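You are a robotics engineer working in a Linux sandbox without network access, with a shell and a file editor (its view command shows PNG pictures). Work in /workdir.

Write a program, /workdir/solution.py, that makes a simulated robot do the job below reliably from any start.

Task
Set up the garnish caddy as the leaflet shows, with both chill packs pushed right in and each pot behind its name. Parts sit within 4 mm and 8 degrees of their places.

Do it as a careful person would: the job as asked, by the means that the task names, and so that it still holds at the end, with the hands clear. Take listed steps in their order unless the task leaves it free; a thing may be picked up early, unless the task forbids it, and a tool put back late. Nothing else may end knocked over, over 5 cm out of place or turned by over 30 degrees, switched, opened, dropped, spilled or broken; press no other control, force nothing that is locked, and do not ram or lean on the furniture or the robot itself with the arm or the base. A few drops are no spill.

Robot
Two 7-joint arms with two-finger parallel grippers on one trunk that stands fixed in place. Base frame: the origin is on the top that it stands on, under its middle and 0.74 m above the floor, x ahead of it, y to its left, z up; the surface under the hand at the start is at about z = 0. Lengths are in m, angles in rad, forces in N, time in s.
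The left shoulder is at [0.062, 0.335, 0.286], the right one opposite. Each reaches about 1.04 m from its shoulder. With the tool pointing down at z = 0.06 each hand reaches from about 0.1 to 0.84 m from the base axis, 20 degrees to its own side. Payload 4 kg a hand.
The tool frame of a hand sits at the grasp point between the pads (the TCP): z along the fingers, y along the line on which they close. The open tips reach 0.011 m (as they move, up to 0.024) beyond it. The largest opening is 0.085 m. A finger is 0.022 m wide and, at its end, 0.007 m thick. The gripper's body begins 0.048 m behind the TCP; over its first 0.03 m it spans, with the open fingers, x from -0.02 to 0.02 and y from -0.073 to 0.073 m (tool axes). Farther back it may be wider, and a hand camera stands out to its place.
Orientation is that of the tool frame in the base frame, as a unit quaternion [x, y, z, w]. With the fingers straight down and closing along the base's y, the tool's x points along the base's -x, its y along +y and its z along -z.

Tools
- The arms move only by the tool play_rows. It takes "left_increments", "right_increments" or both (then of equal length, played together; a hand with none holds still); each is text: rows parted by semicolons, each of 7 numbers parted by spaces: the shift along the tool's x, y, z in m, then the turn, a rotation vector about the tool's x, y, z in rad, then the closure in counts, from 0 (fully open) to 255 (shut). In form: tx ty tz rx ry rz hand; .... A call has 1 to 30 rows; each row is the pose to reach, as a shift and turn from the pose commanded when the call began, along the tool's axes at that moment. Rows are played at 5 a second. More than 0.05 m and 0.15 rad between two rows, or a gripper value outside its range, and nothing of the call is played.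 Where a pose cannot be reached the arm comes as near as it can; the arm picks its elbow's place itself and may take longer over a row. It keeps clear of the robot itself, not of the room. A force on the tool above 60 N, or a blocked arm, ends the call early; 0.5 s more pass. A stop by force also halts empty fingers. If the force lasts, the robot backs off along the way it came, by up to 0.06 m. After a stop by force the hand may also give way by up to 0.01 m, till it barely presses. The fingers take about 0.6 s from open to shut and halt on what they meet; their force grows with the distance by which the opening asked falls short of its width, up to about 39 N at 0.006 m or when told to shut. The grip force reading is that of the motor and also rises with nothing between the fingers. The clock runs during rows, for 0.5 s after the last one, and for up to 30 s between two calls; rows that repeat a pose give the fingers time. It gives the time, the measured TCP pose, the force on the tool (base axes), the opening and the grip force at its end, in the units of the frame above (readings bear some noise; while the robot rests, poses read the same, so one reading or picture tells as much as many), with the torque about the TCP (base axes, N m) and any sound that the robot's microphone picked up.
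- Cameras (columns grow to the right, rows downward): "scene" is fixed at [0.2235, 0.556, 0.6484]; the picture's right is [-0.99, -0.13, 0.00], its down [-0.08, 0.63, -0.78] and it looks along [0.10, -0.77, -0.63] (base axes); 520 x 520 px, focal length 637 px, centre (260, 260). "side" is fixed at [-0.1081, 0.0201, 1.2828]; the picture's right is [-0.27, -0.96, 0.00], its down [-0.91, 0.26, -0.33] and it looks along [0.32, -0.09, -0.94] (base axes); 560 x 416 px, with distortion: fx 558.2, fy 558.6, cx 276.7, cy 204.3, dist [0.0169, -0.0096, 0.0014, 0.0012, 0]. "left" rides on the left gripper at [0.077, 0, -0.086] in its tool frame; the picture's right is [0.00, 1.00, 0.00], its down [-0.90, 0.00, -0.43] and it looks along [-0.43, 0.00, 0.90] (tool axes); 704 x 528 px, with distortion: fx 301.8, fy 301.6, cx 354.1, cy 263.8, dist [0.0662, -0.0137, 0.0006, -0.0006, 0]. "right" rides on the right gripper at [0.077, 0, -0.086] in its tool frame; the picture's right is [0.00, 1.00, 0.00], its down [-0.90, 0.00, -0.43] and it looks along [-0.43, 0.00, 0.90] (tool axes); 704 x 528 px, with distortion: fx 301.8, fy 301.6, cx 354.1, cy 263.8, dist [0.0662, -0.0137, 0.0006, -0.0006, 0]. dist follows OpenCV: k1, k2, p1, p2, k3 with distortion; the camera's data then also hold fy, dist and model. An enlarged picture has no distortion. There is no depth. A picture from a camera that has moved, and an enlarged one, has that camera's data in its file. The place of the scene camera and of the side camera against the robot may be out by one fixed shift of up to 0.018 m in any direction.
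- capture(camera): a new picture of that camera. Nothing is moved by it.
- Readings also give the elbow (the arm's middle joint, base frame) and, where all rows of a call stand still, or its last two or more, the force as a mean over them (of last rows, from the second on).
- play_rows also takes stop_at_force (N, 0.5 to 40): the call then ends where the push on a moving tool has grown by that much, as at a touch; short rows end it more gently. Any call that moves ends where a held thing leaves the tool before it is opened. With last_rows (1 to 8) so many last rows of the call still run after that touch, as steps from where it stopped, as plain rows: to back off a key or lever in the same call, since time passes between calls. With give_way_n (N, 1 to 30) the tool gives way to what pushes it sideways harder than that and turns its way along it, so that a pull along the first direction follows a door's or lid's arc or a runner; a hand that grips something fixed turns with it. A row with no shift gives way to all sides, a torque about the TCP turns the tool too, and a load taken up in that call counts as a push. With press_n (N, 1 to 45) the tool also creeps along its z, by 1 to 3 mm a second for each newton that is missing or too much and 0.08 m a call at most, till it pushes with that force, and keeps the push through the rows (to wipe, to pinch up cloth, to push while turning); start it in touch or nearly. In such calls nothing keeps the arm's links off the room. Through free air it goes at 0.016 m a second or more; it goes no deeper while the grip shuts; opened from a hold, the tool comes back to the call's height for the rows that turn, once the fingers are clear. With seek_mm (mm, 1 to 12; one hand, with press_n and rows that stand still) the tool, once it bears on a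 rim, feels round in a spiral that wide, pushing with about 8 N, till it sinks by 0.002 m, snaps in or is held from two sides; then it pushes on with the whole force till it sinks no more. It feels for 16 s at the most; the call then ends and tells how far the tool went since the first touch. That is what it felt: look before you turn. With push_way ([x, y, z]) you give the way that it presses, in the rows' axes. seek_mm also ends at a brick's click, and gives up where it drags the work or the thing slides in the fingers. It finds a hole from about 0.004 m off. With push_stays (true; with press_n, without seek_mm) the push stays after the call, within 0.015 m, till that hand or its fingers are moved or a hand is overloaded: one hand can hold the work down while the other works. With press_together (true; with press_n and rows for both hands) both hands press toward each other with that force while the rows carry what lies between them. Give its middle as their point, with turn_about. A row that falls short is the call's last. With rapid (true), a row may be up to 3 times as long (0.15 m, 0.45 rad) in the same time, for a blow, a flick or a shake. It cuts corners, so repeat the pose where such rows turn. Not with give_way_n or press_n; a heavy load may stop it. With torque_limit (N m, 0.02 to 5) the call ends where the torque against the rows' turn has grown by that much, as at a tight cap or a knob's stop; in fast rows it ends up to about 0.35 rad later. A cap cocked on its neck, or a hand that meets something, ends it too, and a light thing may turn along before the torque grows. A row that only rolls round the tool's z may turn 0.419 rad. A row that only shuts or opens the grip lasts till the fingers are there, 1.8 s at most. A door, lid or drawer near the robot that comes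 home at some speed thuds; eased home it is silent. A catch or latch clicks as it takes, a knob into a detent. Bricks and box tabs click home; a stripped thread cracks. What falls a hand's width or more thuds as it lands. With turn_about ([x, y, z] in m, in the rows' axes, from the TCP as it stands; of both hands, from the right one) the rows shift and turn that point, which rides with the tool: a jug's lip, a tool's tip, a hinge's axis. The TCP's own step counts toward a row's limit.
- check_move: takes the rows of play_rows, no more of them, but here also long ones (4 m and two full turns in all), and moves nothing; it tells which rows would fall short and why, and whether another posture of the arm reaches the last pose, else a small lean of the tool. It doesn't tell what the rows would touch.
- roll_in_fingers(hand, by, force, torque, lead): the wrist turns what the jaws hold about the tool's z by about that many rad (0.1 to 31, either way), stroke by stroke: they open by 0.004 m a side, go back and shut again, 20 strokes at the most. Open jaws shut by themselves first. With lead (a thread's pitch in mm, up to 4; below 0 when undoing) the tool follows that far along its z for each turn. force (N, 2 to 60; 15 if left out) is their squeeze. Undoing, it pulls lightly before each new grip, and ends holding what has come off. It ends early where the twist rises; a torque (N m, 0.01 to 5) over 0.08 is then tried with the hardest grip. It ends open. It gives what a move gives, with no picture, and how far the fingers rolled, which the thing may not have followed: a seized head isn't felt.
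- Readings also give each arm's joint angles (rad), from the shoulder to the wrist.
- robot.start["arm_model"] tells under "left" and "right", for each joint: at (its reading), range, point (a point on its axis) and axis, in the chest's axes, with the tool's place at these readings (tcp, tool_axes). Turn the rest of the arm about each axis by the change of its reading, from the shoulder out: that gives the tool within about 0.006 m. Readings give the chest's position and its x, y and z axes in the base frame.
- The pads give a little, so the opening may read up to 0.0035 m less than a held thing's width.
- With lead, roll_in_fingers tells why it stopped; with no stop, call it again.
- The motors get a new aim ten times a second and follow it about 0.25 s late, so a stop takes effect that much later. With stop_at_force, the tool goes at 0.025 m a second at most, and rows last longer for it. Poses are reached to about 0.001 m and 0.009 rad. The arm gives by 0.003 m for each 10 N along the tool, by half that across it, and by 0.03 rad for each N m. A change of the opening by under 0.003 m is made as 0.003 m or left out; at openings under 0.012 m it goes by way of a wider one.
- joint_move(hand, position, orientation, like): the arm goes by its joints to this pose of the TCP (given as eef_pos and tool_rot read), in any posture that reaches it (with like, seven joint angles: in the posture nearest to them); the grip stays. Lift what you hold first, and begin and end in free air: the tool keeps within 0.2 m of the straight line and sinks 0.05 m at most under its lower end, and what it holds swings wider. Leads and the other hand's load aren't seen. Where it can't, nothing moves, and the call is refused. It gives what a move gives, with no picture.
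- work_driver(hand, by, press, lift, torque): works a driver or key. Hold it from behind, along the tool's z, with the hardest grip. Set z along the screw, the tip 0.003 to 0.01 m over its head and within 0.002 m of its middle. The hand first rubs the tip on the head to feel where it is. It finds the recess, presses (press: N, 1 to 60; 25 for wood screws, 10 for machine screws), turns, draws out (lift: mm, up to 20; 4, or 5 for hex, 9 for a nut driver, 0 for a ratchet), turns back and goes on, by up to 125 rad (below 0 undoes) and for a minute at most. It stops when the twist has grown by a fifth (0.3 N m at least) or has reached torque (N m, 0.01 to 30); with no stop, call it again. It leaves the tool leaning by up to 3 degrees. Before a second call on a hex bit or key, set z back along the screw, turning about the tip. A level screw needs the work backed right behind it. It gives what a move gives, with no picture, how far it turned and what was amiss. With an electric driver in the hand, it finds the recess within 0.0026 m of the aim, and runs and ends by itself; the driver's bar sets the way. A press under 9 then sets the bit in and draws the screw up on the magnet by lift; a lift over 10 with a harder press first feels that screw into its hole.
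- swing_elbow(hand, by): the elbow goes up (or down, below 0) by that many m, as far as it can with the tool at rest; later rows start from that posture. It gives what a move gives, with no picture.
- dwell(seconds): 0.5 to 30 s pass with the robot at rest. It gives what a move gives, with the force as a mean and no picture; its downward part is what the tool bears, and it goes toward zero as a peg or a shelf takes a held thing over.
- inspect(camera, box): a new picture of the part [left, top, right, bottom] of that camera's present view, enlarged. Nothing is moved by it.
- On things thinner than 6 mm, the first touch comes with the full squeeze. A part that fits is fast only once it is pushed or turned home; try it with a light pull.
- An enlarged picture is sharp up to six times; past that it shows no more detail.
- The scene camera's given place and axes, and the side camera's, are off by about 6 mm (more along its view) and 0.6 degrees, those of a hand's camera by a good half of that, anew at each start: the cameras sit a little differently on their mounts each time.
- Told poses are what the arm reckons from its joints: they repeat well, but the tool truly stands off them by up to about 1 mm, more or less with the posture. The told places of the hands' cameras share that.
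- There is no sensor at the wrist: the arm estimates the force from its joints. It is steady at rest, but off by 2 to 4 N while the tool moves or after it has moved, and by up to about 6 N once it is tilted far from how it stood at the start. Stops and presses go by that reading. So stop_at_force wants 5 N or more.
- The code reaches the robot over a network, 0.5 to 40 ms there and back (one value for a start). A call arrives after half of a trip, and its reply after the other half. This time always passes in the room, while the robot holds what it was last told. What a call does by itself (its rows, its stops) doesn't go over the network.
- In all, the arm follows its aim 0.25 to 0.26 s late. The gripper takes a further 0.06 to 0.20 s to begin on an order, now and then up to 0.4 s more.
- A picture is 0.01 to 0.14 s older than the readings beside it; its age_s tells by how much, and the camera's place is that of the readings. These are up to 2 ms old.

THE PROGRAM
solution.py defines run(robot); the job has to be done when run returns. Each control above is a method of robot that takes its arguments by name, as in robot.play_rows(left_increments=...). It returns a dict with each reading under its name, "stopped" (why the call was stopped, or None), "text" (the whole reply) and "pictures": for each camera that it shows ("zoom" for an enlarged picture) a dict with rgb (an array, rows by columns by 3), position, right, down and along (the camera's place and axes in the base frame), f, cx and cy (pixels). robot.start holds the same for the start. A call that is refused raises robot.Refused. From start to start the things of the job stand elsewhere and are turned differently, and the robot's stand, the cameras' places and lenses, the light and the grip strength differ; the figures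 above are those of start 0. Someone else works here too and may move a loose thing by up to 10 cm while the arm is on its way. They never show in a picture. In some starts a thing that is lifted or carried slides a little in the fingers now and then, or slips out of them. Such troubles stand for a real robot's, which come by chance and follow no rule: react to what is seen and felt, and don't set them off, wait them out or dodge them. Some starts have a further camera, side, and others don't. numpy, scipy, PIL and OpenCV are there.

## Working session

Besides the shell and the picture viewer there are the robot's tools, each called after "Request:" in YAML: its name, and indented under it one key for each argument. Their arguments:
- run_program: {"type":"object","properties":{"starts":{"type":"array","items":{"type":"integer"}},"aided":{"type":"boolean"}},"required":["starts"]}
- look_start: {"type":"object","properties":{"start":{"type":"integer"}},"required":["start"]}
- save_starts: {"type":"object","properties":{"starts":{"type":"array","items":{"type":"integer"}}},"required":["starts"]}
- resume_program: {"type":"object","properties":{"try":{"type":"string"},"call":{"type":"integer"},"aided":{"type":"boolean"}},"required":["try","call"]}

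Start 0 reads:
t: 0.0
left_eef_pos: [0.359, 0.1139, 0.3768]
left_tool_rot: [0.0, 1.0, 0.0, 0.001]
left_ft_force: [0.0, 0.0, 0.0]
left_torque: [0.0, 0.0, 0.0]
left_width: 0.0853
left_grasp_force: 0.0
left_joint angles: [0.284, 0.152, -0.405, 1.482, 0.061, 1.518, 2.452]
left_elbow: [0.12, 0.3191, 0.7019]
right_eef_pos: [0.4974, -0.2189, 0.2692]
right_tool_rot: [0.0, 1.0, 0.0, 0.0]
right_ft_force: [0.0, 0.0, 0.0]
right_torque: [0.0, 0.0, 0.0]
right_width: 0.0853
right_grasp_force: 0.0
right_joint angles: [-0.349, 0.545, -0.967, 1.497, 0.454, 1.339, 2.487]
right_elbow: [0.2578, -0.411, 0.6479]
chest position: [0.0, -0.0, 0.2858]
chest axes: [[1.0, 0.0004, 0.0], [-0.0004, 1.0, 0.0], [0.0, 0.0, 1.0]]
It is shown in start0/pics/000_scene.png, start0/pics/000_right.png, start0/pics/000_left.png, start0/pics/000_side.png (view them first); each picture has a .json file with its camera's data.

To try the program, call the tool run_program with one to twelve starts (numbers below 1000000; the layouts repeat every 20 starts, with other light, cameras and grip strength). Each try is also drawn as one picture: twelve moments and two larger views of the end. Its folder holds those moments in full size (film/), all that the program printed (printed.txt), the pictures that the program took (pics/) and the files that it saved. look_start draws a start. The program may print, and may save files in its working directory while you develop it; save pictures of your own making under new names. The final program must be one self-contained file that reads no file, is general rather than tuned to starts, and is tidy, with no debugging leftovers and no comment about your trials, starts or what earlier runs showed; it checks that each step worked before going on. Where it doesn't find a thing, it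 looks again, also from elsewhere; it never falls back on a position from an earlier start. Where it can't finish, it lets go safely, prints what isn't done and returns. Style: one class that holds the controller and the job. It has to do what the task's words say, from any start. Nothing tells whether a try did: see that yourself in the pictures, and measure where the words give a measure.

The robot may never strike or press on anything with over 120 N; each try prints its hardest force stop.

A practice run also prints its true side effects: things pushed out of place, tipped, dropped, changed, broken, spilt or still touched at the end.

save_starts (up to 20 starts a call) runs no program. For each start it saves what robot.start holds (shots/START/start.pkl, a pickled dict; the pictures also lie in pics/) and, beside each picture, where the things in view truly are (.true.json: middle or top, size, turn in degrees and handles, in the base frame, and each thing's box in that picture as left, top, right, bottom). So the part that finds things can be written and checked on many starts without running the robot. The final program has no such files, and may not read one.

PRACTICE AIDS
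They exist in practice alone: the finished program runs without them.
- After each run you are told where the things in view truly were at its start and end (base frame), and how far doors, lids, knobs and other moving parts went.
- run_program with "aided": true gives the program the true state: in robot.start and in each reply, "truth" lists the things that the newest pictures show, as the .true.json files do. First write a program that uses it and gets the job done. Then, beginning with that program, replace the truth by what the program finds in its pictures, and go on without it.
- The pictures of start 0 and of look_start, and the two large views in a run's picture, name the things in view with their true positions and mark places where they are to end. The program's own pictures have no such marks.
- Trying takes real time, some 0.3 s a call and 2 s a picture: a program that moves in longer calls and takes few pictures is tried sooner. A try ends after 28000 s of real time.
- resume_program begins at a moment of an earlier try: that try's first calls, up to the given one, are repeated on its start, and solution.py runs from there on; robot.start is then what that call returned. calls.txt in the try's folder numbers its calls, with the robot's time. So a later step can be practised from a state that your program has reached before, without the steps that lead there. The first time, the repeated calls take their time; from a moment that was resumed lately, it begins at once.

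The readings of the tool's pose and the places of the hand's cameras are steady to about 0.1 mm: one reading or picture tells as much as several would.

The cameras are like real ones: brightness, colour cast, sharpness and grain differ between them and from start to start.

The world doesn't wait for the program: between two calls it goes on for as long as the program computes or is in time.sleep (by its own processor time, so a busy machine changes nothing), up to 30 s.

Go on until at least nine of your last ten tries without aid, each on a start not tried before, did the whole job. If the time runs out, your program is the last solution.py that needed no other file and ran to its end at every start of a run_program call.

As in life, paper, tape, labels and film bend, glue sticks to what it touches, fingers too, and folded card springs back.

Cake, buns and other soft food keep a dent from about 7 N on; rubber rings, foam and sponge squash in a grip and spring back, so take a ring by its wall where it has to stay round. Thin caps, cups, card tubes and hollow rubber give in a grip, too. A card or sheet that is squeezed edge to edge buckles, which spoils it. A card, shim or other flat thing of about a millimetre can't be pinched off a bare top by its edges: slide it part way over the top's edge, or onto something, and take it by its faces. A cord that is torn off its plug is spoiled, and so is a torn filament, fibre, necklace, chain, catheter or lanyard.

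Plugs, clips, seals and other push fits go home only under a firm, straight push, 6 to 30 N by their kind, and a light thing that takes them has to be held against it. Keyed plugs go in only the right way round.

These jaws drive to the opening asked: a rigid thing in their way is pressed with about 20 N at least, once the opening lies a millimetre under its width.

```bash
cd /workdir; ls -laR . | head -60; cat start0/pics/*.json; nproc; python3 -V
```

```text
.:
total 16
drwxr-xr-x  4 agent agent 4096 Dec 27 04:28 .
drwxr-xr-x 22 root  root  4096 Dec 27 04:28 ..
drwxr-xr-x  2 agent agent 4096 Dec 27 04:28 pics
drwxr-xr-x  3 agent agent 4096 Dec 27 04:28 start0

./pics:
total 8
drwxr-xr-x 2 agent agent 4096 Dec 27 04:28 .
drwxr-xr-x 4 agent agent 4096 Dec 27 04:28 ..

./start0:
total 12
drwxr-xr-x 3 agent agent 4096 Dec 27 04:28 .
drwxr-xr-x 4 agent agent 4096 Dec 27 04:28 ..
drwxr-xr-x 2 agent agent 4096 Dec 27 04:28 pics

./start0/pics:
total 1860
drwxr-xr-x 2 agent agent   4096 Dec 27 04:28 .
drwxr-xr-x 3 agent agent   4096 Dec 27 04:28 ..
-rw-r--r-- 1 agent agent    272 Jan  1  1970 000_left.json
-rw-r--r-- 1 agent agent 569198 Jan  1  1970 000_left.png
-rw-r--r-- 1 agent agent    275 Jan  1  1970 000_right.json
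-rw-r--r-- 1 agent agent 472352 Jan  1  1970 000_right.png
-rw-r--r-- 1 agent agent    196 Jan  1  1970 000_scene.json
-rw-r--r-- 1 agent agent 444288 Jan  1  1970 000_scene.png
-rw-r--r-- 1 agent agent    277 Jan  1  1970 000_side.json
-rw-r--r-- 1 agent agent 385147 Jan  1  1970 000_side.png
{"position": [0.2835, 0.1132, 0.4639], "right": [-0.0001, 1.0, 0.0001], "down": [0.9014, 0.0001, 0.433], "along": [0.433, 0.0001, -0.9014], "f": 301.8, "cx": 354.1, "cy": 263.8, "fy": 301.6, "dist": [0.0662, -0.0137, 0.0006, -0.0006, 0], "model": "radial", "age_s": 0.107}{"position": [0.4197, -0.2194, 0.3535], "right": [0.0006, 1.0, 0.0006], "down": [0.9025, -0.0007, 0.4307], "along": [0.4307, 0.0002, -0.9025], "f": 301.8, "cx": 354.1, "cy": 263.8, "fy": 301.6, "dist": [0.0662, -0.0137, 0.0006, -0.0006, 0], "model": "radial", "age_s": 0.093}{"position": [0.2235, 0.556, 0.6484], "right": [-0.9919, -0.1267, 0.0], "down": [-0.0799, 0.6253, -0.7763], "along": [0.0983, -0.77, -0.6304], "f": 637.4, "cx": 260.0, "cy": 260.0, "age_s": 0.111}{"position": [-0.1081, 0.0201, 1.2828], "right": [-0.2731, -0.962, 0.0], "down": [-0.9073, 0.2576, -0.3323], "along": [0.3197, -0.0908, -0.9432], "f": 558.2, "cx": 276.7, "cy": 204.3, "fy": 558.6, "dist": [0.0169, -0.0096, 0.0014, 0.0012, 0], "model": "radial", "age_s": 0.106}2
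Python 3.13.15
```

View /workdir/start0/pics/000_scene.png

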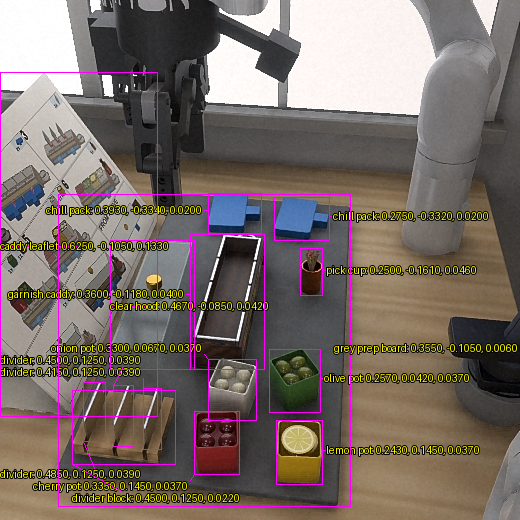

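View /workdir/start0/pics/000_right.png

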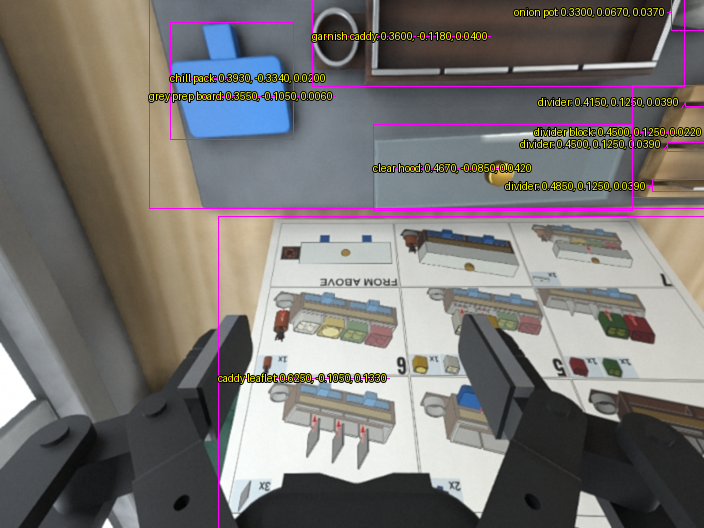

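View /workdir/start0/pics/000_left.png

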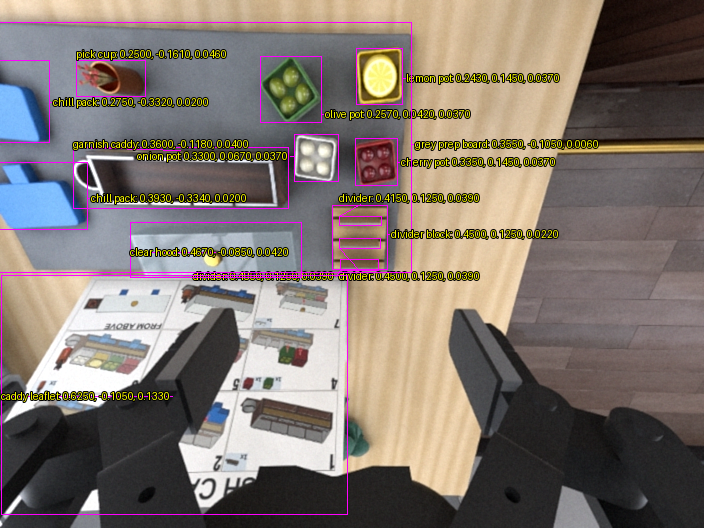

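View /workdir/start0/pics/000_side.png

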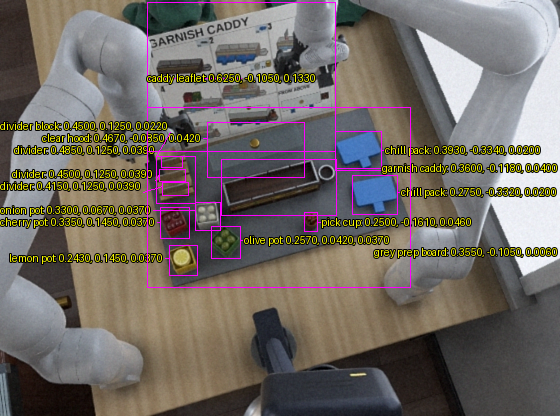

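Request:
save_starts:
  starts: [0,1,2,3,4,5,6,7,8,9,10,11,12,13,14,15,16,17,18,19]

```text
shots/0: start.pkl, pics/000_scene.true.json, pics/000_right.true.json, pics/000_left.true.json, pics/000_side.true.json
shots/1: start.pkl, pics/000_scene.true.json, pics/000_right.true.json, pics/000_left.true.json, pics/000_side.true.json
shots/2: start.pkl, pics/000_scene.true.json, pics/000_right.true.json, pics/000_left.true.json, pics/000_side.true.json
shots/3: start.pkl, pics/000_scene.true.json, pics/000_right.true.json, pics/000_left.true.json, pics/000_side.true.json
shots/4: start.pkl, pics/000_scene.true.json, pics/000_right.true.json, pics/000_left.true.json, pics/000_side.true.json
shots/5: start.pkl, pics/000_scene.true.json, pics/000_right.true.json, pics/000_left.true.json, pics/000_side.true.json
shots/6: start.pkl, pics/000_scene.true.json, pics/000_right.true.json, pics/000_left.true.json, pics/000_side.true.json
shots/7: start.pkl, pics/000_scene.true.json, pics/000_right.true.json, pics/000_left.true.json, pics/000_side.true.json
shots/8: start.pkl, pics/000_scene.true.json, pics/000_right.true.json, pics/000_left.true.json, pics/000_side.true.json
shots/9: start.pkl, pics/000_scene.true.json, pics/000_right.true.json, pics/000_left.true.json, pics/000_side.true.json
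shots/10: start.pkl, pics/000_scene.true.json, pics/000_right.true.json, pics/000_left.true.json, pics/000_side.true.json
shots/11: start.pkl, pics/000_scene.true.json, pics/000_right.true.json, pics/000_left.true.json, pics/000_side.true.json
shots/12: start.pkl, pics/000_scene.true.json, pics/000_right.true.json, pics/000_left.true.json, pics/000_side.true.json
shots/13: start.pkl, pics/000_scene.true.json, pics/000_right.true.json, pics/000_left.true.json, pics/000_side.true.json
shots/14: start.pkl, pics/000_scene.true.json, pics/000_right.true.json, pics/000_left.true.json, pics/000_side.true.json
shots/15: start.pkl, pics/000_scene.true.json, pics/000_right.true.json, pics/000_left.true.json, pics/000_side.true.json
shots/16: start.pkl, pics/000_scene.true.json, pics/000_right.true.json, pics/000_left.true.json, pics/000_side.true.json
shots/17: start.pkl, pics/000_scene.true.json, pics/000_right.true.json, pics/000_left.true.json, pics/000_side.true.json
shots/18: start.pkl, pics/000_scene.true.json, pics/000_right.true.json, pics/000_left.true.json, pics/000_side.true.json
shots/19: start.pkl, pics/000_scene.true.json, pics/000_right.true.json, pics/000_left.true.json, pics/000_side.true.json
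```

```bash
cd /workdir; ls shots/0 shots/0/pics; cat shots/0/pics/000_side.true.json; echo; python3 -c "
import pickle
s=pickle.load(open('shots/0/start.pkl','rb'))
for k,v in s.items():
    if k=='pictures':
        for c,p in v.items(): print(c,{a:(b if a!='rgb' else b.shape) for a,b in p.items()})
    else: print(k,':',v)
"; pip list 2>/dev/null
```

```text
shots/0:
pics
start.pkl

shots/0/pics:
000_left.json
000_left.png
000_left.true.json
000_right.json
000_right.png
000_right.true.json
000_scene.json
000_scene.png
000_scene.true.json
000_side.json
000_side.png
000_side.true.json
{"time_s": 0.0, "things": [{"name": "chill pack", "centre": [0.275, -0.332, 0.02], "size": [0.099, 0.086, 0.016], "yaw": -94.0, "tilt": 0, "foot_top_z": [0.012, 0.028], "box": [352, 175, 397, 214]}, {"name": "chill pack", "centre": [0.393, -0.334, 0.02], "size": [0.099, 0.086, 0.016], "yaw": -86.0, "tilt": 0, "foot_top_z": [0.012, 0.028], "box": [335, 131, 381, 170]}, {"name": "divider", "centre": [0.415, 0.125, 0.039], "size": [0.003, 0.058, 0.044], "yaw": 0.0, "tilt": 0, "foot_top_z": [0.017, 0.061], "box": [162, 182, 188, 195]}, {"name": "divider", "centre": [0.45, 0.125, 0.039], "size": [0.003, 0.058, 0.044], "yaw": 0.0, "tilt": 0, "foot_top_z": [0.017, 0.061], "box": [159, 169, 185, 181]}, {"name": "divider", "centre": [0.485, 0.125, 0.039], "size": [0.003, 0.058, 0.044], "yaw": 0.0, "tilt": 0, "foot_top_z": [0.017, 0.061], "box": [161, 156, 182, 167]}, {"name": "cherry pot", "centre": [0.335, 0.145, 0.037], "size": [0.048, 0.048, 0.05], "yaw": -80.0, "tilt": 0, "foot_top_z": [0.012, 0.062], "box": [160, 207, 189, 238]}, {"name": "olive pot", "centre": [0.257, 0.042, 0.037], "size": [0.048, 0.048, 0.05], "yaw": -56.0, "tilt": 0, "foot_top_z": [0.012, 0.062], "box": [211, 226, 240, 258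]}, {"name": "lemon pot", "centre": [0.243, 0.145, 0.037], "size": [0.048, 0.048, 0.05], "yaw": -85.0, "tilt": 0, "foot_top_z": [0.012, 0.062], "box": [169, 245, 197, 275]}, {"name": "onion pot", "centre": [0.33, 0.067, 0.037], "size": [0.048, 0.048, 0.05], "yaw": -98.0, "tilt": 0, "foot_top_z": [0.012, 0.062], "box": [195, 202, 220, 230]}, {"name": "clear hood", "centre": [0.467, -0.085, 0.042], "size": [0.227, 0.066, 0.059], "yaw": -88.0, "tilt": 0, "foot_top_z": [0.012, 0.071], "box": [206, 122, 304, 177]}, {"name": "pick cup", "centre": [0.25, -0.161, 0.046], "size": [0.03, 0.029, 0.068], "yaw": 166.0, "tilt": 0, "foot_top_z": [0.012, 0.08], "box": [304, 212, 317, 231]}, {"name": "caddy leaflet", "centre": [0.625, -0.105, 0.133], "size": [0.42, 0.193, 0.265], "yaw": -90.0, "tilt": 0, "foot_top_z": [0.0, 0.265], "box": [147, 2, 335, 151]}, {"name": "garnish caddy", "centre": [0.36, -0.118, 0.04], "size": [0.273, 0.067, 0.056], "yaw": -90.0, "tilt": 0, "foot_top_z": [0.012, 0.068], "box": [221, 159, 336, 215]}, {"name": "grey prep board", "centre": [0.355, -0.105, 0.006], "size": [0.58, 0.32, 0.012], "yaw": -90.0, "tilt": 0, "foot_top_z": [0.0, 0.012], "box": [147, 107, 410, 287]}, {"name": "divider block", "centre": [0.45, 0.125, 0.022], "size": [0.08, 0.1, 0.02], "yaw": -90.0, "tilt": 0, "foot_top_z": [0.012, 0.032], "box": [156, 156, 195, 203]}]}
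stopped : None
text : t: 0.0
left_eef_pos: [0.359, 0.1139, 0.3768]
left_tool_rot: [0.0, 1.0, 0.0, 0.001]
left_ft_force: [0.0, 0.0, 0.0]
left_torque: [0.0, 0.0, 0.0]
left_width: 0.0853
left_grasp_force: 0.0
left_joint angles: [0.284, 0.152, -0.405, 1.482, 0.061, 1.518, 2.452]
left_elbow: [0.12, 0.3191, 0.7019]
right_eef_pos: [0.4974, -0.2189, 0.2692]
right_tool_rot: [0.0, 1.0, 0.0, 0.0]
right_ft_force: [0.0, 0.0, 0.0]
right_torque: [0.0, 0.0, 0.0]
right_width: 0.0853
right_grasp_force: 0.0
right_joint angles: [-0.349, 0.545, -0.967, 1.497, 0.454, 1.339, 2.487]
right_elbow: [0.2578, -0.411, 0.6479]
chest position: [0.0, -0.0, 0.2858]
chest axes: [[1.0, 0.0004, 0.0], [-0.0004, 1.0, 0.0], [0.0, 0.0, 1.0]]
t : 0.0
left_eef_pos : [0.359, 0.1139, 0.3768]
left_tool_rot : [0.0, 1.0, 0.0, 0.001]
left_ft_force : [0.0, 0.0, 0.0]
left_torque : [0.0, 0.0, 0.0]
left_width : 0.0853
left_grasp_force : 0.0
left_joint angles : [0.284, 0.152, -0.405, 1.482, 0.061, 1.518, 2.452]
left_elbow : [0.12, 0.3191, 0.7019]
right_eef_pos : [0.4974, -0.2189, 0.2692]
right_tool_rot : [0.0, 1.0, 0.0, 0.0]
right_ft_force : [0.0, 0.0, 0.0]
right_torque : [0.0, 0.0, 0.0]
right_width : 0.0853
right_grasp_force : 0.0
right_joint angles : [-0.349, 0.545, -0.967, 1.497, 0.454, 1.339, 2.487]
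right_elbow : [0.2578, -0.411, 0.6479]
chest position : [0.0, -0.0, 0.2858]
chest axes : [[1.0, 0.0004, 0.0], [-0.0004, 1.0, 0.0], [0.0, 0.0, 1.0]]
scene {'position': array([0.2235, 0.556 , 0.6484]), 'right': array([-0.9919, -0.1267,  0.    ]), 'down': array([-0.0799,  0.6253, -0.7763]), 'along': array([ 0.0983, -0.77  , -0.6304]), 'f': 637.4, 'cx': 260.0, 'cy': 260.0, 'age_s': 0.111, 'rgb': (520, 520, 3)}
right {'position': array([ 0.4197, -0.2194,  0.3535]), 'right': array([6.e-04, 1.e+00, 6.e-04]), 'down': array([ 9.025e-01, -7.000e-04,  4.307e-01]), 'along': array([ 4.307e-01,  2.000e-04, -9.025e-01]), 'f': 301.8, 'cx': 354.1, 'cy': 263.8, 'fy': 301.6, 'dist': array([ 0.0662, -0.0137,  0.0006, -0.0006,  0.    ]), 'model': 'radial', 'age_s': 0.093, 'rgb': (528, 704, 3)}
left {'position': array([0.2835, 0.1132, 0.4639]), 'right': array([-1.e-04,  1.e+00,  1.e-04]), 'down': array([9.014e-01, 1.000e-04, 4.330e-01]), 'along': array([ 4.330e-01,  1.000e-04, -9.014e-01]), 'f': 301.8, 'cx': 354.1, 'cy': 263.8, 'fy': 301.6, 'dist': array([ 0.0662, -0.0137,  0.0006, -0.0006,  0.    ]), 'model': 'radial', 'age_s': 0.107, 'rgb': (528, 704, 3)}
side {'position': array([-0.1081,  0.0201,  1.2828]), 'right': array([-0.2731, -0.962 ,  0.    ]), 'down': array([-0.9073,  0.2576, -0.3323]), 'along': array([ 0.3197, -0.0908, -0.9432]), 'f': 558.2, 'cx': 276.7, 'cy': 204.3, 'fy': 558.6, 'dist': array([ 0.0169, -0.0096,  0.0014,  0.0012,  0.    ]), 'model': 'radial', 'age_s': 0.106, 'rgb': (416, 560, 3)}
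arm_model : {'left': {'at': [0.28466, 0.15167, -0.40561, 1.48248, 0.06091, 1.51809, 2.45201], 'range': [[-3.05433, 3.05433], [-2.19911, 2.19911], [-3.05433, 3.05433], [0.03491, 2.53073], [-3.05433, 3.05433], [-2.04204, 2.04204], [-3.05433, 3.05433]], 'point': [[0.06, 0.33, -0.1283], [0.0615, 0.3352, 0.0], [0.0938, 0.3324, 0.208], [0.1203, 0.3185, 0.4163], [0.2769, 0.1812, 0.4061], [0.3584, 0.1138, 0.4007], [0.3586, 0.1136, 0.2332]], 'axis': [[0.0, 0.0, -1.0], [0.2808, 0.9598, 0.0], [0.145, -0.0424, 0.9885], [0.6324, 0.7723, -0.0596], [0.7708, -0.6351, -0.0511], [0.636, 0.7717, 0.0012], [0.002, -0.0001, -1.0]], 'slides': [False, False, False, False, False, False, False], 'tcp': [0.3589, 0.1136, 0.0912], 'tool_axes': [[-1.0, -0.0003, -0.002], [-0.0003, 1.0, -0.0001], [0.002, -0.0001, -1.0]]}, 'right': {'at': [-0.34889, 0.54489, -0.96656, 1.49714, 0.45309, 1.33814, 2.48675], 'range': [[-3.05433, 3.05433], [-2.19911, 2.19911], [-3.05433, 3.05433], [0.03491, 2.53073], [-3.05433, 3.05433], [-2.04204, 2.04204], [-3.05433, 3.05433]], 'point': [[0.06, -0.33, -0.1283], [0.0582, -0.3351, 0.0], [0.1585, -0.3783, 0.1799], [0.258, -0.4107, 0.3626], [0.4158, -0.2822, 0.3172], [0.4975, -0.2193, 0.2927], [0.4973, -0.2191, 0.1253]], 'axis': [[0.0, 0.0, 1.0], [0.3418, 0.9398, 0.0], [-0.4871, 0.1772, -0.8552], [-0.4671, 0.7745, 0.4266], [-0.7718, -0.5926, 0.2308], [-0.6089, 0.7933, 0.0006], [0.0006, -0.0004, 1.0]], 'slides': [False, False, False, False, False, False, False], 'tcp': [0.4972, -0.219, -0.0168], 'tool_axes': [[-1.0, 0.0002, 0.0006], [0.0002, 1.0, 0.0004], [-0.0006, 0.0004, -1.0]]}}
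```

```bash
cd /workdir; mkdir -p tmp; cat > tmp/ov.py <<'E'
import pickle,json,numpy as np,cv2
from PIL import Image
for i in range(20):
    s=pickle.load(open(f'shots/{i}/start.pkl','rb'))
    T={}
    for c in s['pictures']:
        for t in json.load(open(f'shots/{i}/pics/000_{c}.true.json'))['things']:
            T[(t['name'],tuple(t['centre']))]=t
    print('==',i,list(s['pictures']),'L',s['left_eef_pos'],s['left_tool_rot'],'R',s['right_eef_pos'],s['right_tool_rot'], s['chest position'], s['pictures']['scene']['position'], s['pictures']['left']['f'],s['pictures']['left']['rgb'].shape)
    for k,t in sorted(T.items()): print('   ',t['name'],t['centre'],t['size'],t['yaw'],t['tilt'],t['foot_top_z'])
E
python3 tmp/ov.py | head -150; python3 -c "
import cv2,scipy,numpy;print(cv2.__version__,scipy.__version__,numpy.__version__)
import matplotlib"
```

```text
== 0 ['scene', 'right', 'left', 'side'] L [0.359, 0.1139, 0.3768] [0.0, 1.0, 0.0, 0.001] R [0.4974, -0.2189, 0.2692] [0.0, 1.0, 0.0, 0.0] [0.0, -0.0, 0.2858] [0.2235 0.556  0.6484] 301.8 (528, 704, 3)
    caddy leaflet [0.625, -0.105, 0.133] [0.42, 0.193, 0.265] -90.0 0 [0.0, 0.265]
    cherry pot [0.335, 0.145, 0.037] [0.048, 0.048, 0.05] -80.0 0 [0.012, 0.062]
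    chill pack [0.275, -0.332, 0.02] [0.099, 0.086, 0.016] -94.0 0 [0.012, 0.028]
    chill pack [0.393, -0.334, 0.02] [0.099, 0.086, 0.016] -86.0 0 [0.012, 0.028]
    clear hood [0.467, -0.085, 0.042] [0.227, 0.066, 0.059] -88.0 0 [0.012, 0.071]
    divider [0.415, 0.125, 0.039] [0.003, 0.058, 0.044] 0.0 0 [0.017, 0.061]
    divider [0.45, 0.125, 0.039] [0.003, 0.058, 0.044] 0.0 0 [0.017, 0.061]
    divider [0.485, 0.125, 0.039] [0.003, 0.058, 0.044] 0.0 0 [0.017, 0.061]
    divider block [0.45, 0.125, 0.022] [0.08, 0.1, 0.02] -90.0 0 [0.012, 0.032]
    garnish caddy [0.36, -0.118, 0.04] [0.273, 0.067, 0.056] -90.0 0 [0.012, 0.068]
    grey prep board [0.355, -0.105, 0.006] [0.58, 0.32, 0.012] -90.0 0 [0.0, 0.012]
    lemon pot [0.243, 0.145, 0.037] [0.048, 0.048, 0.05] -85.0 0 [0.012, 0.062]
    olive pot [0.257, 0.042, 0.037] [0.048, 0.048, 0.05] -56.0 0 [0.012, 0.062]
    onion pot [0.33, 0.067, 0.037] [0.048, 0.048, 0.05] -98.0 0 [0.012, 0.062]
    pick cup [0.25, -0.161, 0.046] [0.03, 0.029, 0.068] 166.0 0 [0.012, 0.08]
== 1 ['scene', 'right', 'left', 'side'] L [0.5007, 0.21, 0.2698] [-0.001, 1.0, -0.001, 0.0] R [0.4433, -0.1219, 0.3162] [0.0, 1.0, 0.0, 0.0] [0.0, 0.0, 0.2858] [0.0493 0.3779 0.849 ] 301.8 (528, 704, 3)
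    caddy leaflet [0.625, -0.055, 0.133] [0.42, 0.193, 0.265] -90.0 0 [0.0, 0.265]
    cherry pot [0.335, 0.195, 0.037] [0.048, 0.048, 0.05] -80.0 0 [0.012, 0.062]
    chill pack [0.275, -0.282, 0.02] [0.099, 0.086, 0.016] -94.0 0 [0.012, 0.028]
    chill pack [0.393, -0.284, 0.02] [0.099, 0.086, 0.016] -86.0 0 [0.012, 0.028]
    clear hood [0.467, -0.035, 0.042] [0.227, 0.066, 0.059] -88.0 0 [0.012, 0.071]
    divider [0.415, 0.175, 0.039] [0.003, 0.058, 0.044] 0.0 0 [0.017, 0.061]
    divider [0.45, 0.175, 0.039] [0.003, 0.058, 0.044] 0.0 0 [0.017, 0.061]
    divider [0.485, 0.175, 0.039] [0.003, 0.058, 0.044] 0.0 0 [0.017, 0.061]
    divider block [0.45, 0.175, 0.022] [0.08, 0.1, 0.02] -90.0 0 [0.012, 0.032]
    garnish caddy [0.36, -0.068, 0.04] [0.273, 0.067, 0.056] -90.0 0 [0.012, 0.068]
    grey prep board [0.355, -0.055, 0.006] [0.58, 0.32, 0.012] -90.0 0 [0.0, 0.012]
    lemon pot [0.259, 0.196, 0.037] [0.048, 0.048, 0.05] -108.0 0 [0.012, 0.062]
    olive pot [0.24, 0.11, 0.037] [0.048, 0.048, 0.05] -105.0 0 [0.012, 0.062]
    onion pot [0.33, 0.117, 0.037] [0.048, 0.048, 0.05] -98.0 0 [0.012, 0.062]
    pick cup [0.262, -0.126, 0.046] [0.03, 0.029, 0.068] 156.0 0 [0.012, 0.08]
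== 2 ['scene', 'right', 'left', 'side'] L [0.4883, 0.2386, 0.2974] [0.0, 1.0, 0.0, 0.0] R [0.428, -0.1675, 0.3012] [0.0, 1.0, 0.0, 0.0] [-0.0, 0.0, 0.2859] [-0.1979  0.3376  0.8388] 301.8 (528, 704, 3)
    caddy leaflet [0.575, -0.055, 0.133] [0.42, 0.193, 0.265] -90.0 0 [0.0, 0.265]
    cherry pot [0.285, 0.195, 0.037] [0.048, 0.048, 0.05] -80.0 0 [0.012, 0.062]
    chill pack [0.225, -0.282, 0.02] [0.099, 0.086, 0.016] -94.0 0 [0.012, 0.028]
    chill pack [0.344, -0.33, 0.02] [0.099, 0.086, 0.016] 5.0 0 [0.012, 0.028]
    clear hood [0.417, -0.035, 0.042] [0.227, 0.066, 0.059] -88.0 0 [0.012, 0.071]
    divider [0.365, 0.175, 0.039] [0.003, 0.058, 0.044] 0.0 0 [0.017, 0.061]
    divider [0.4, 0.175, 0.039] [0.003, 0.058, 0.044] 0.0 0 [0.017, 0.061]
    divider [0.435, 0.175, 0.039] [0.003, 0.058, 0.044] 0.0 0 [0.017, 0.061]
    divider block [0.4, 0.175, 0.022] [0.08, 0.1, 0.02] -90.0 0 [0.012, 0.032]
    garnish caddy [0.31, -0.068, 0.04] [0.273, 0.067, 0.056] -90.0 0 [0.012, 0.068]
    grey prep board [0.305, -0.055, 0.006] [0.58, 0.32, 0.012] -90.0 0 [0.0, 0.012]
    lemon pot [0.195, 0.176, 0.037] [0.048, 0.048, 0.05] 141.0 0 [0.012, 0.062]
    olive pot [0.172, 0.093, 0.037] [0.048, 0.048, 0.05] -176.0 0 [0.012, 0.062]
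    onion pot [0.28, 0.117, 0.037] [0.048, 0.048, 0.05] -98.0 0 [0.012, 0.062]
    pick cup [0.201, -0.129, 0.046] [0.03, 0.029, 0.068] -152.0 0 [0.012, 0.08]
== 3 ['scene', 'right', 'left', 'side'] L [0.4109, 0.2073, 0.297] [0.0, 1.0, 0.0, 0.001] R [0.4227, -0.182, 0.321] [0.0, 1.0, 0.001, 0.001] [0.0001, 0.0001, 0.2858] [0.8988 0.7323 0.784 ] 301.8 (528, 704, 3)
    caddy leaflet [0.625, -0.055, 0.133] [0.42, 0.193, 0.265] -90.0 0 [0.0, 0.265]
    cherry pot [0.325, 0.213, 0.037] [0.048, 0.048, 0.05] -156.0 0 [0.012, 0.062]
    chill pack [0.268, -0.286, 0.02] [0.099, 0.086, 0.016] -22.0 0 [0.012, 0.028]
    chill pack [0.393, -0.284, 0.02] [0.099, 0.086, 0.016] -86.0 0 [0.012, 0.028]
    clear hood [0.467, -0.035, 0.042] [0.227, 0.066, 0.059] -88.0 0 [0.012, 0.071]
    divider [0.415, 0.175, 0.039] [0.003, 0.058, 0.044] 0.0 0 [0.017, 0.061]
    divider [0.45, 0.175, 0.039] [0.003, 0.058, 0.044] 0.0 0 [0.017, 0.061]
    divider [0.485, 0.175, 0.039] [0.003, 0.058, 0.044] 0.0 0 [0.017, 0.061]
    divider block [0.45, 0.175, 0.022] [0.08, 0.1, 0.02] -90.0 0 [0.012, 0.032]
    garnish caddy [0.36, -0.068, 0.04] [0.273, 0.067, 0.056] -90.0 0 [0.012, 0.068]
    grey prep board [0.355, -0.055, 0.006] [0.58, 0.32, 0.012] -90.0 0 [0.0, 0.012]
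    lemon pot [0.243, 0.195, 0.037] [0.048, 0.048, 0.05] -85.0 0 [0.012, 0.062]
    olive pot [0.24, 0.11, 0.037] [0.048, 0.048, 0.05] -105.0 0 [0.012, 0.062]
    onion pot [0.33, 0.117, 0.037] [0.048, 0.048, 0.05] -98.0 0 [0.012, 0.062]
    pick cup [0.484, -0.304, 0.046] [0.03, 0.029, 0.068] -44.0 0 [0.012, 0.08]
== 4 ['scene', 'right', 'left', 'side'] L [0.3583, 0.114, 0.3568] [-0.001, 1.0, 0.001, 0.0] R [0.474, -0.2662, 0.3021] [0.0, 1.0, 0.0, 0.001] [-0.0001, -0.0001, 0.2858] [-0.0251  0.2932  0.8602] 301.8 (528, 704, 3)
    caddy leaflet [0.575, -0.105, 0.133] [0.42, 0.193, 0.265] -90.0 0 [0.0, 0.265]
    cherry pot [0.285, 0.145, 0.037] [0.048, 0.048, 0.05] -80.0 0 [0.012, 0.062]
    chill pack [0.225, -0.332, 0.02] [0.099, 0.086, 0.016] -94.0 0 [0.012, 0.028]
    chill pack [0.343, -0.334, 0.02] [0.099, 0.086, 0.016] -86.0 0 [0.012, 0.028]
    clear hood [0.417, -0.085, 0.042] [0.227, 0.066, 0.059] -88.0 0 [0.012, 0.071]
    divider [0.365, 0.125, 0.039] [0.003, 0.058, 0.044] 0.0 0 [0.017, 0.061]
    divider [0.4, 0.125, 0.039] [0.003, 0.058, 0.044] 0.0 0 [0.017, 0.061]
    divider [0.435, 0.125, 0.039] [0.003, 0.058, 0.044] 0.0 0 [0.017, 0.061]
    divider block [0.4, 0.125, 0.022] [0.08, 0.1, 0.02] -90.0 0 [0.012, 0.032]
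    garnish caddy [0.31, -0.118, 0.04] [0.273, 0.067, 0.056] -90.0 0 [0.012, 0.068]
    grey prep board [0.305, -0.105, 0.006] [0.58, 0.32, 0.012] -90.0 0 [0.0, 0.012]
    lemon pot [0.193, 0.145, 0.037] [0.048, 0.048, 0.05] -85.0 0 [0.012, 0.062]
    olive pot [0.19, 0.06, 0.037] [0.048, 0.048, 0.05] -105.0 0 [0.012, 0.062]
    onion pot [0.28, 0.067, 0.037] [0.048, 0.048, 0.05] -98.0 0 [0.012, 0.062]
    pick cup [0.179, -0.102, 0.046] [0.03, 0.029, 0.068] 72.0 0 [0.012, 0.08]
== 5 ['scene', 'right', 'left', 'side'] L [0.509, 0.3219, 0.287] [0.0, 1.0, 0.0, 0.001] R [0.4354, -0.1471, 0.2765] [-0.001, 1.0, -0.001, 0.001] [-0.0001, 0.0002, 0.2857] [-0.1024  0.3615  0.9026] 301.8 (528, 704, 3)
    caddy leaflet [0.625, -0.055, 0.133] [0.42, 0.193, 0.265] -90.0 0 [0.0, 0.265]
    cherry pot [0.335, 0.195, 0.037] [0.048, 0.048, 0.05] -80.0 0 [0.012, 0.062]
    chill pack [0.275, -0.282, 0.02] [0.099, 0.086, 0.016] -94.0 0 [0.012, 0.028]
    chill pack [0.418, -0.314, 0.02] [0.099, 0.086, 0.016] 151.0 0 [0.012, 0.028]
    clear hood [0.467, -0.035, 0.042] [0.227, 0.066, 0.059] -88.0 0 [0.012, 0.071]
    divider [0.415, 0.175, 0.039] [0.003, 0.058, 0.044] 0.0 0 [0.017, 0.061]
    divider [0.45, 0.175, 0.039] [0.003, 0.058, 0.044] 0.0 0 [0.017, 0.061]
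    divider [0.485, 0.175, 0.039] [0.003, 0.058, 0.044] 0.0 0 [0.017, 0.061]
    divider block [0.45, 0.175, 0.022] [0.08, 0.1, 0.02] -90.0 0 [0.012, 0.032]
    garnish caddy [0.36, -0.068, 0.04] [0.273, 0.067, 0.056] -90.0 0 [0.012, 0.068]
    grey prep board [0.355, -0.055, 0.006] [0.58, 0.32, 0.012] -90.0 0 [0.0, 0.012]
    lemon pot [0.243, 0.195, 0.037] [0.048, 0.048, 0.05] -85.0 0 [0.012, 0.062]
    olive pot [0.24, 0.11, 0.037] [0.048, 0.048, 0.05] -105.0 0 [0.012, 0.062]
    onion pot [0.33, 0.117, 0.037] [0.048, 0.048, 0.05] -98.0 0 [0.012, 0.062]
    pick cup [0.286, -0.078, 0.046] [0.03, 0.029, 0.068] -8.0 0 [0.012, 0.08]
== 6 ['scene', 'right', 'left', 'side'] L [0.3452, 0.1509, 0.3735] [-0.001, 1.0, 0.0, 0.001] R [0.4383, -0.1382, 0.3109] [-0.001, 1.0, 0.0, 0.0] [0.0001, 0.0, 0.2857] [0.5825 0.3582 0.8096] 301.8 (528, 704, 3)
    caddy leaflet [0.625, -0.055, 0.133] [0.42, 0.193, 0.265] -90.0 0 [0.0, 0.265]
    cherry pot [0.335, 0.195, 0.037] [0.048, 0.048, 0.05] -80.0 0 [0.012, 0.062]
    chill pack [0.275, -0.282, 0.02] [0.099, 0.086, 0.016] -94.0 0 [0.012, 0.028]
    chill pack [0.393, -0.284, 0.02] [0.099, 0.086, 0.016] -86.0 0 [0.012, 0.028]
    clear hood [0.467, -0.035, 0.042] [0.227, 0.066, 0.059] -88.0 0 [0.012, 0.071]
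    divider [0.415, 0.175, 0.039] [0.003, 0.058, 0.044] 0.0 0 [0.017, 0.061]
    divider [0.45, 0.175, 0.039] [0.003, 0.058, 0.044] 0.0 0 [0.017, 0.061]
    divider [0.485, 0.175, 0.039] [0.003, 0.058, 0.044] 0.0 0 [0.017, 0.061]
    divider block [0.45, 0.175, 0.022] [0.08, 0.1, 0.02] -90.0 0 [0.012, 0.032]
    garnish caddy [0.36, -0.068, 0.04] [0.273, 0.067, 0.056] -90.0 0 [0.012, 0.068]
    grey prep board [0.355, -0.055, 0.006] [0.58, 0.32, 0.012] -90.0 0 [0.0, 0.012]
    lemon pot [0.243, 0.195, 0.037] [0.048, 0.048, 0.05] -85.0 0 [0.012, 0.062]
    olive pot [0.24, 0.11, 0.037] [0.048, 0.048, 0.05] -105.0 0 [0.012, 0.062]
    onion pot [0.33, 0.117, 0.037] [0.048, 0.048, 0.05] -98.0 0 [0.012, 0.062]
    pick cup [0.298, -0.103, 0.046] [0.03, 0.029, 0.068] 0.0 0 [0.012, 0.08]
== 7 ['scene', 'right', 'left', 'side'] L [0.4103, 0.2068, 0.3072] [0.0, 1.0, 0.0, 0.0] R [0.4136, -0.2013, 0.3486] [0.0, 1.0, 0.001, 0.001] [-0.0, 0.0002, 0.2859] [-0.0202  0.3899  0.8179] 301.8 (528, 704, 3)
    caddy leaflet [0.625, -0.055, 0.133] [0.42, 0.193, 0.265] -90.0 0 [0.0, 0.265]
    cherry pot [0.335, 0.195, 0.037] [0.048, 0.048, 0.05] -80.0 0 [0.012, 0.062]
    chill pack [0.275, -0.282, 0.02] [0.099, 0.086, 0.016] -94.0 0 [0.012, 0.028]
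    chill pack [0.393, -0.284, 0.02] [0.099, 0.086, 0.016] -86.0 0 [0.012, 0.028]
    clear hood [0.467, -0.035, 0.042] [0.227, 0.066, 0.059] -88.0 0 [0.012, 0.071]
    divider [0.415, 0.175, 0.039] [0.003, 0.058, 0.044] 0.0 0 [0.017, 0.061]
    divider [0.45, 0.175, 0.039] [0.003, 0.058, 0.044] 0.0 0 [0.017, 0.061]
    divider [0.485, 0.175, 0.039] [0.003, 0.058, 0.044] 0.0 0 [0.017, 0.061]
    divider block [0.45, 0.175, 0.022] [0.08, 0.1, 0.02] -90.0 0 [0.012, 0.032]
    garnish caddy [0.36, -0.068, 0.04] [0.273, 0.067, 0.056] -90.0 0 [0.012, 0.068]
    grey prep board [0.355, -0.055, 0.006] [0.58, 0.32, 0.012] -90.0 0 [0.0, 0.012]
    lemon pot [0.243, 0.195, 0.037] [0.048, 0.048, 0.05] -85.0 0 [0.012, 0.062]
    olive pot [0.227, 0.125, 0.037] [0.048, 0.048, 0.05] 108.0 0 [0.012, 0.062]
    onion pot [0.33, 0.117, 0.037] [0.048, 0.048, 0.05] -98.0 0 [0.012, 0.062]
    pick cup [0.488, -0.202, 0.046] [0.03, 0.029, 0.068] -179.0 0 [0.012, 0.08]
== 8 ['scene', 'right', 'left', 'side'] L [0.3928, 0.2388, 0.37] [0.0, 1.0, 0.0, 0.0] R [0.4475, -0.1052, 0.2861] [-0.001, 1.0, 0.0, 0.0] [0.0002, -0.0001, 0.2859] [0.0851 0.6252 0.6177] 301.8 (528, 704, 3)
    caddy leaflet [0.625, -0.055, 0.133] [0.42, 0.193, 0.265] -90.0 0 [0.0, 0.265]
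    cherry pot [0.335, 0.195, 0.037] [0.048, 0.048, 0.05] -80.0 0 [0.012, 0.062]
    chill pack [0.275, -0.282, 0.02] [0.099, 0.086, 0.016] -94.0 0 [0.012, 0.028]
    chill pack [0.393, -0.284, 0.02] [0.099, 0.086, 0.016] -86.0 0 [0.012, 0.028]
    clear hood [0.468, -0.021, 0.042] [0.227, 0.066, 0.059] -84.0 0 [0.012, 0.071]
    divider [0.415, 0.175, 0.039] [0.003, 0.058, 0.044] 0.0 0 [0.017, 0.061]
    divider [0.45, 0.175, 0.039] [0.003, 0.058, 0.044] 0.0 0 [0.017, 0.061]
    divider [0.485, 0.175, 0.039] [0.003, 0.058, 0.044] 0.0 0 [0.017, 0.061]
    divider block [0.45, 0.175, 0.022] [0.08, 0.1, 0.02] -90.0 0 [0.012, 0.032]
    garnish caddy [0.36, -0.068, 0.04] [0.273, 0.067, 0.056] -90.0 0 [0.012, 0.068]
    grey prep board [0.355, -0.055, 0.006] [0.58, 0.32, 0.012] -90.0 0 [0.0, 0.012]
    lemon pot [0.256, 0.191, 0.037] [0.048, 0.048, 0.05] -118.0 0 [0.012, 0.062]
    olive pot [0.24, 0.11, 0.037] [0.048, 0.048, 0.05] -105.0 0 [0.012, 0.062]
    onion pot [0.33, 0.117, 0.037] [0.048, 0.048, 0.05] -98.0 0 [0.012, 0.062]
    pick cup [0.225, -0.084, 0.046] [0.03, 0.029, 0.068] 124.0 0 [0.012, 0.08]
== 9 ['scene', 'right', 'left', 'side'] L [0.4927, 0.2291, 0.2817] [0.0, 1.0, 0.0, 0.0] R [0.3637, -0.0966, 0.3744] [0.0, 1.0, 0.0, 0.0] [-0.0001, 0.0001, 0.2858] [1.0655 0.0107 1.0337] 301.8 (528, 704, 3)
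    caddy leaflet [0.625, -0.055, 0.133] [0.42, 0.193, 0.265] -90.0 0 [0.0, 0.265]
    cherry pot [0.335, 0.195, 0.037] [0.048, 0.048, 0.05] -80.0 0 [0.012, 0.062]
    chill pack [0.275, -0.282, 0.02] [0.099, 0.086, 0.016] -94.0 0 [0.012, 0.028]
    chill pack [0.393, -0.284, 0.02] [0.099, 0.086, 0.016] -86.0 0 [0.012, 0.028]
    clear hood [0.467, -0.035, 0.042] [0.227, 0.066, 0.059] -88.0 0 [0.012, 0.071]
4.12.0 1.16.1 2.3.5Traceback (most recent call last):
  File "/workdir/tmp/ov.py", line 10, in <module>
    for k,t in sorted(T.items()): print('   ',t['name'],t['centre'],t['size'],t['yaw'],t['tilt'],t['foot_top_z'])
                                  ~~~~~^^^^^^^^^^^^^^^^^^^^^^^^^^^^^^^^^^^^^^^^^^^^^^^^^^^^^^^^^^^^^^^^^^^^^^^^^^
BrokenPipeError: [Errno 32] Broken pipe
Traceback (most recent call last):
  File "<string>", line 3, in <module>
    import matplotlib
ModuleNotFoundError: No module named 'matplotlib'
```

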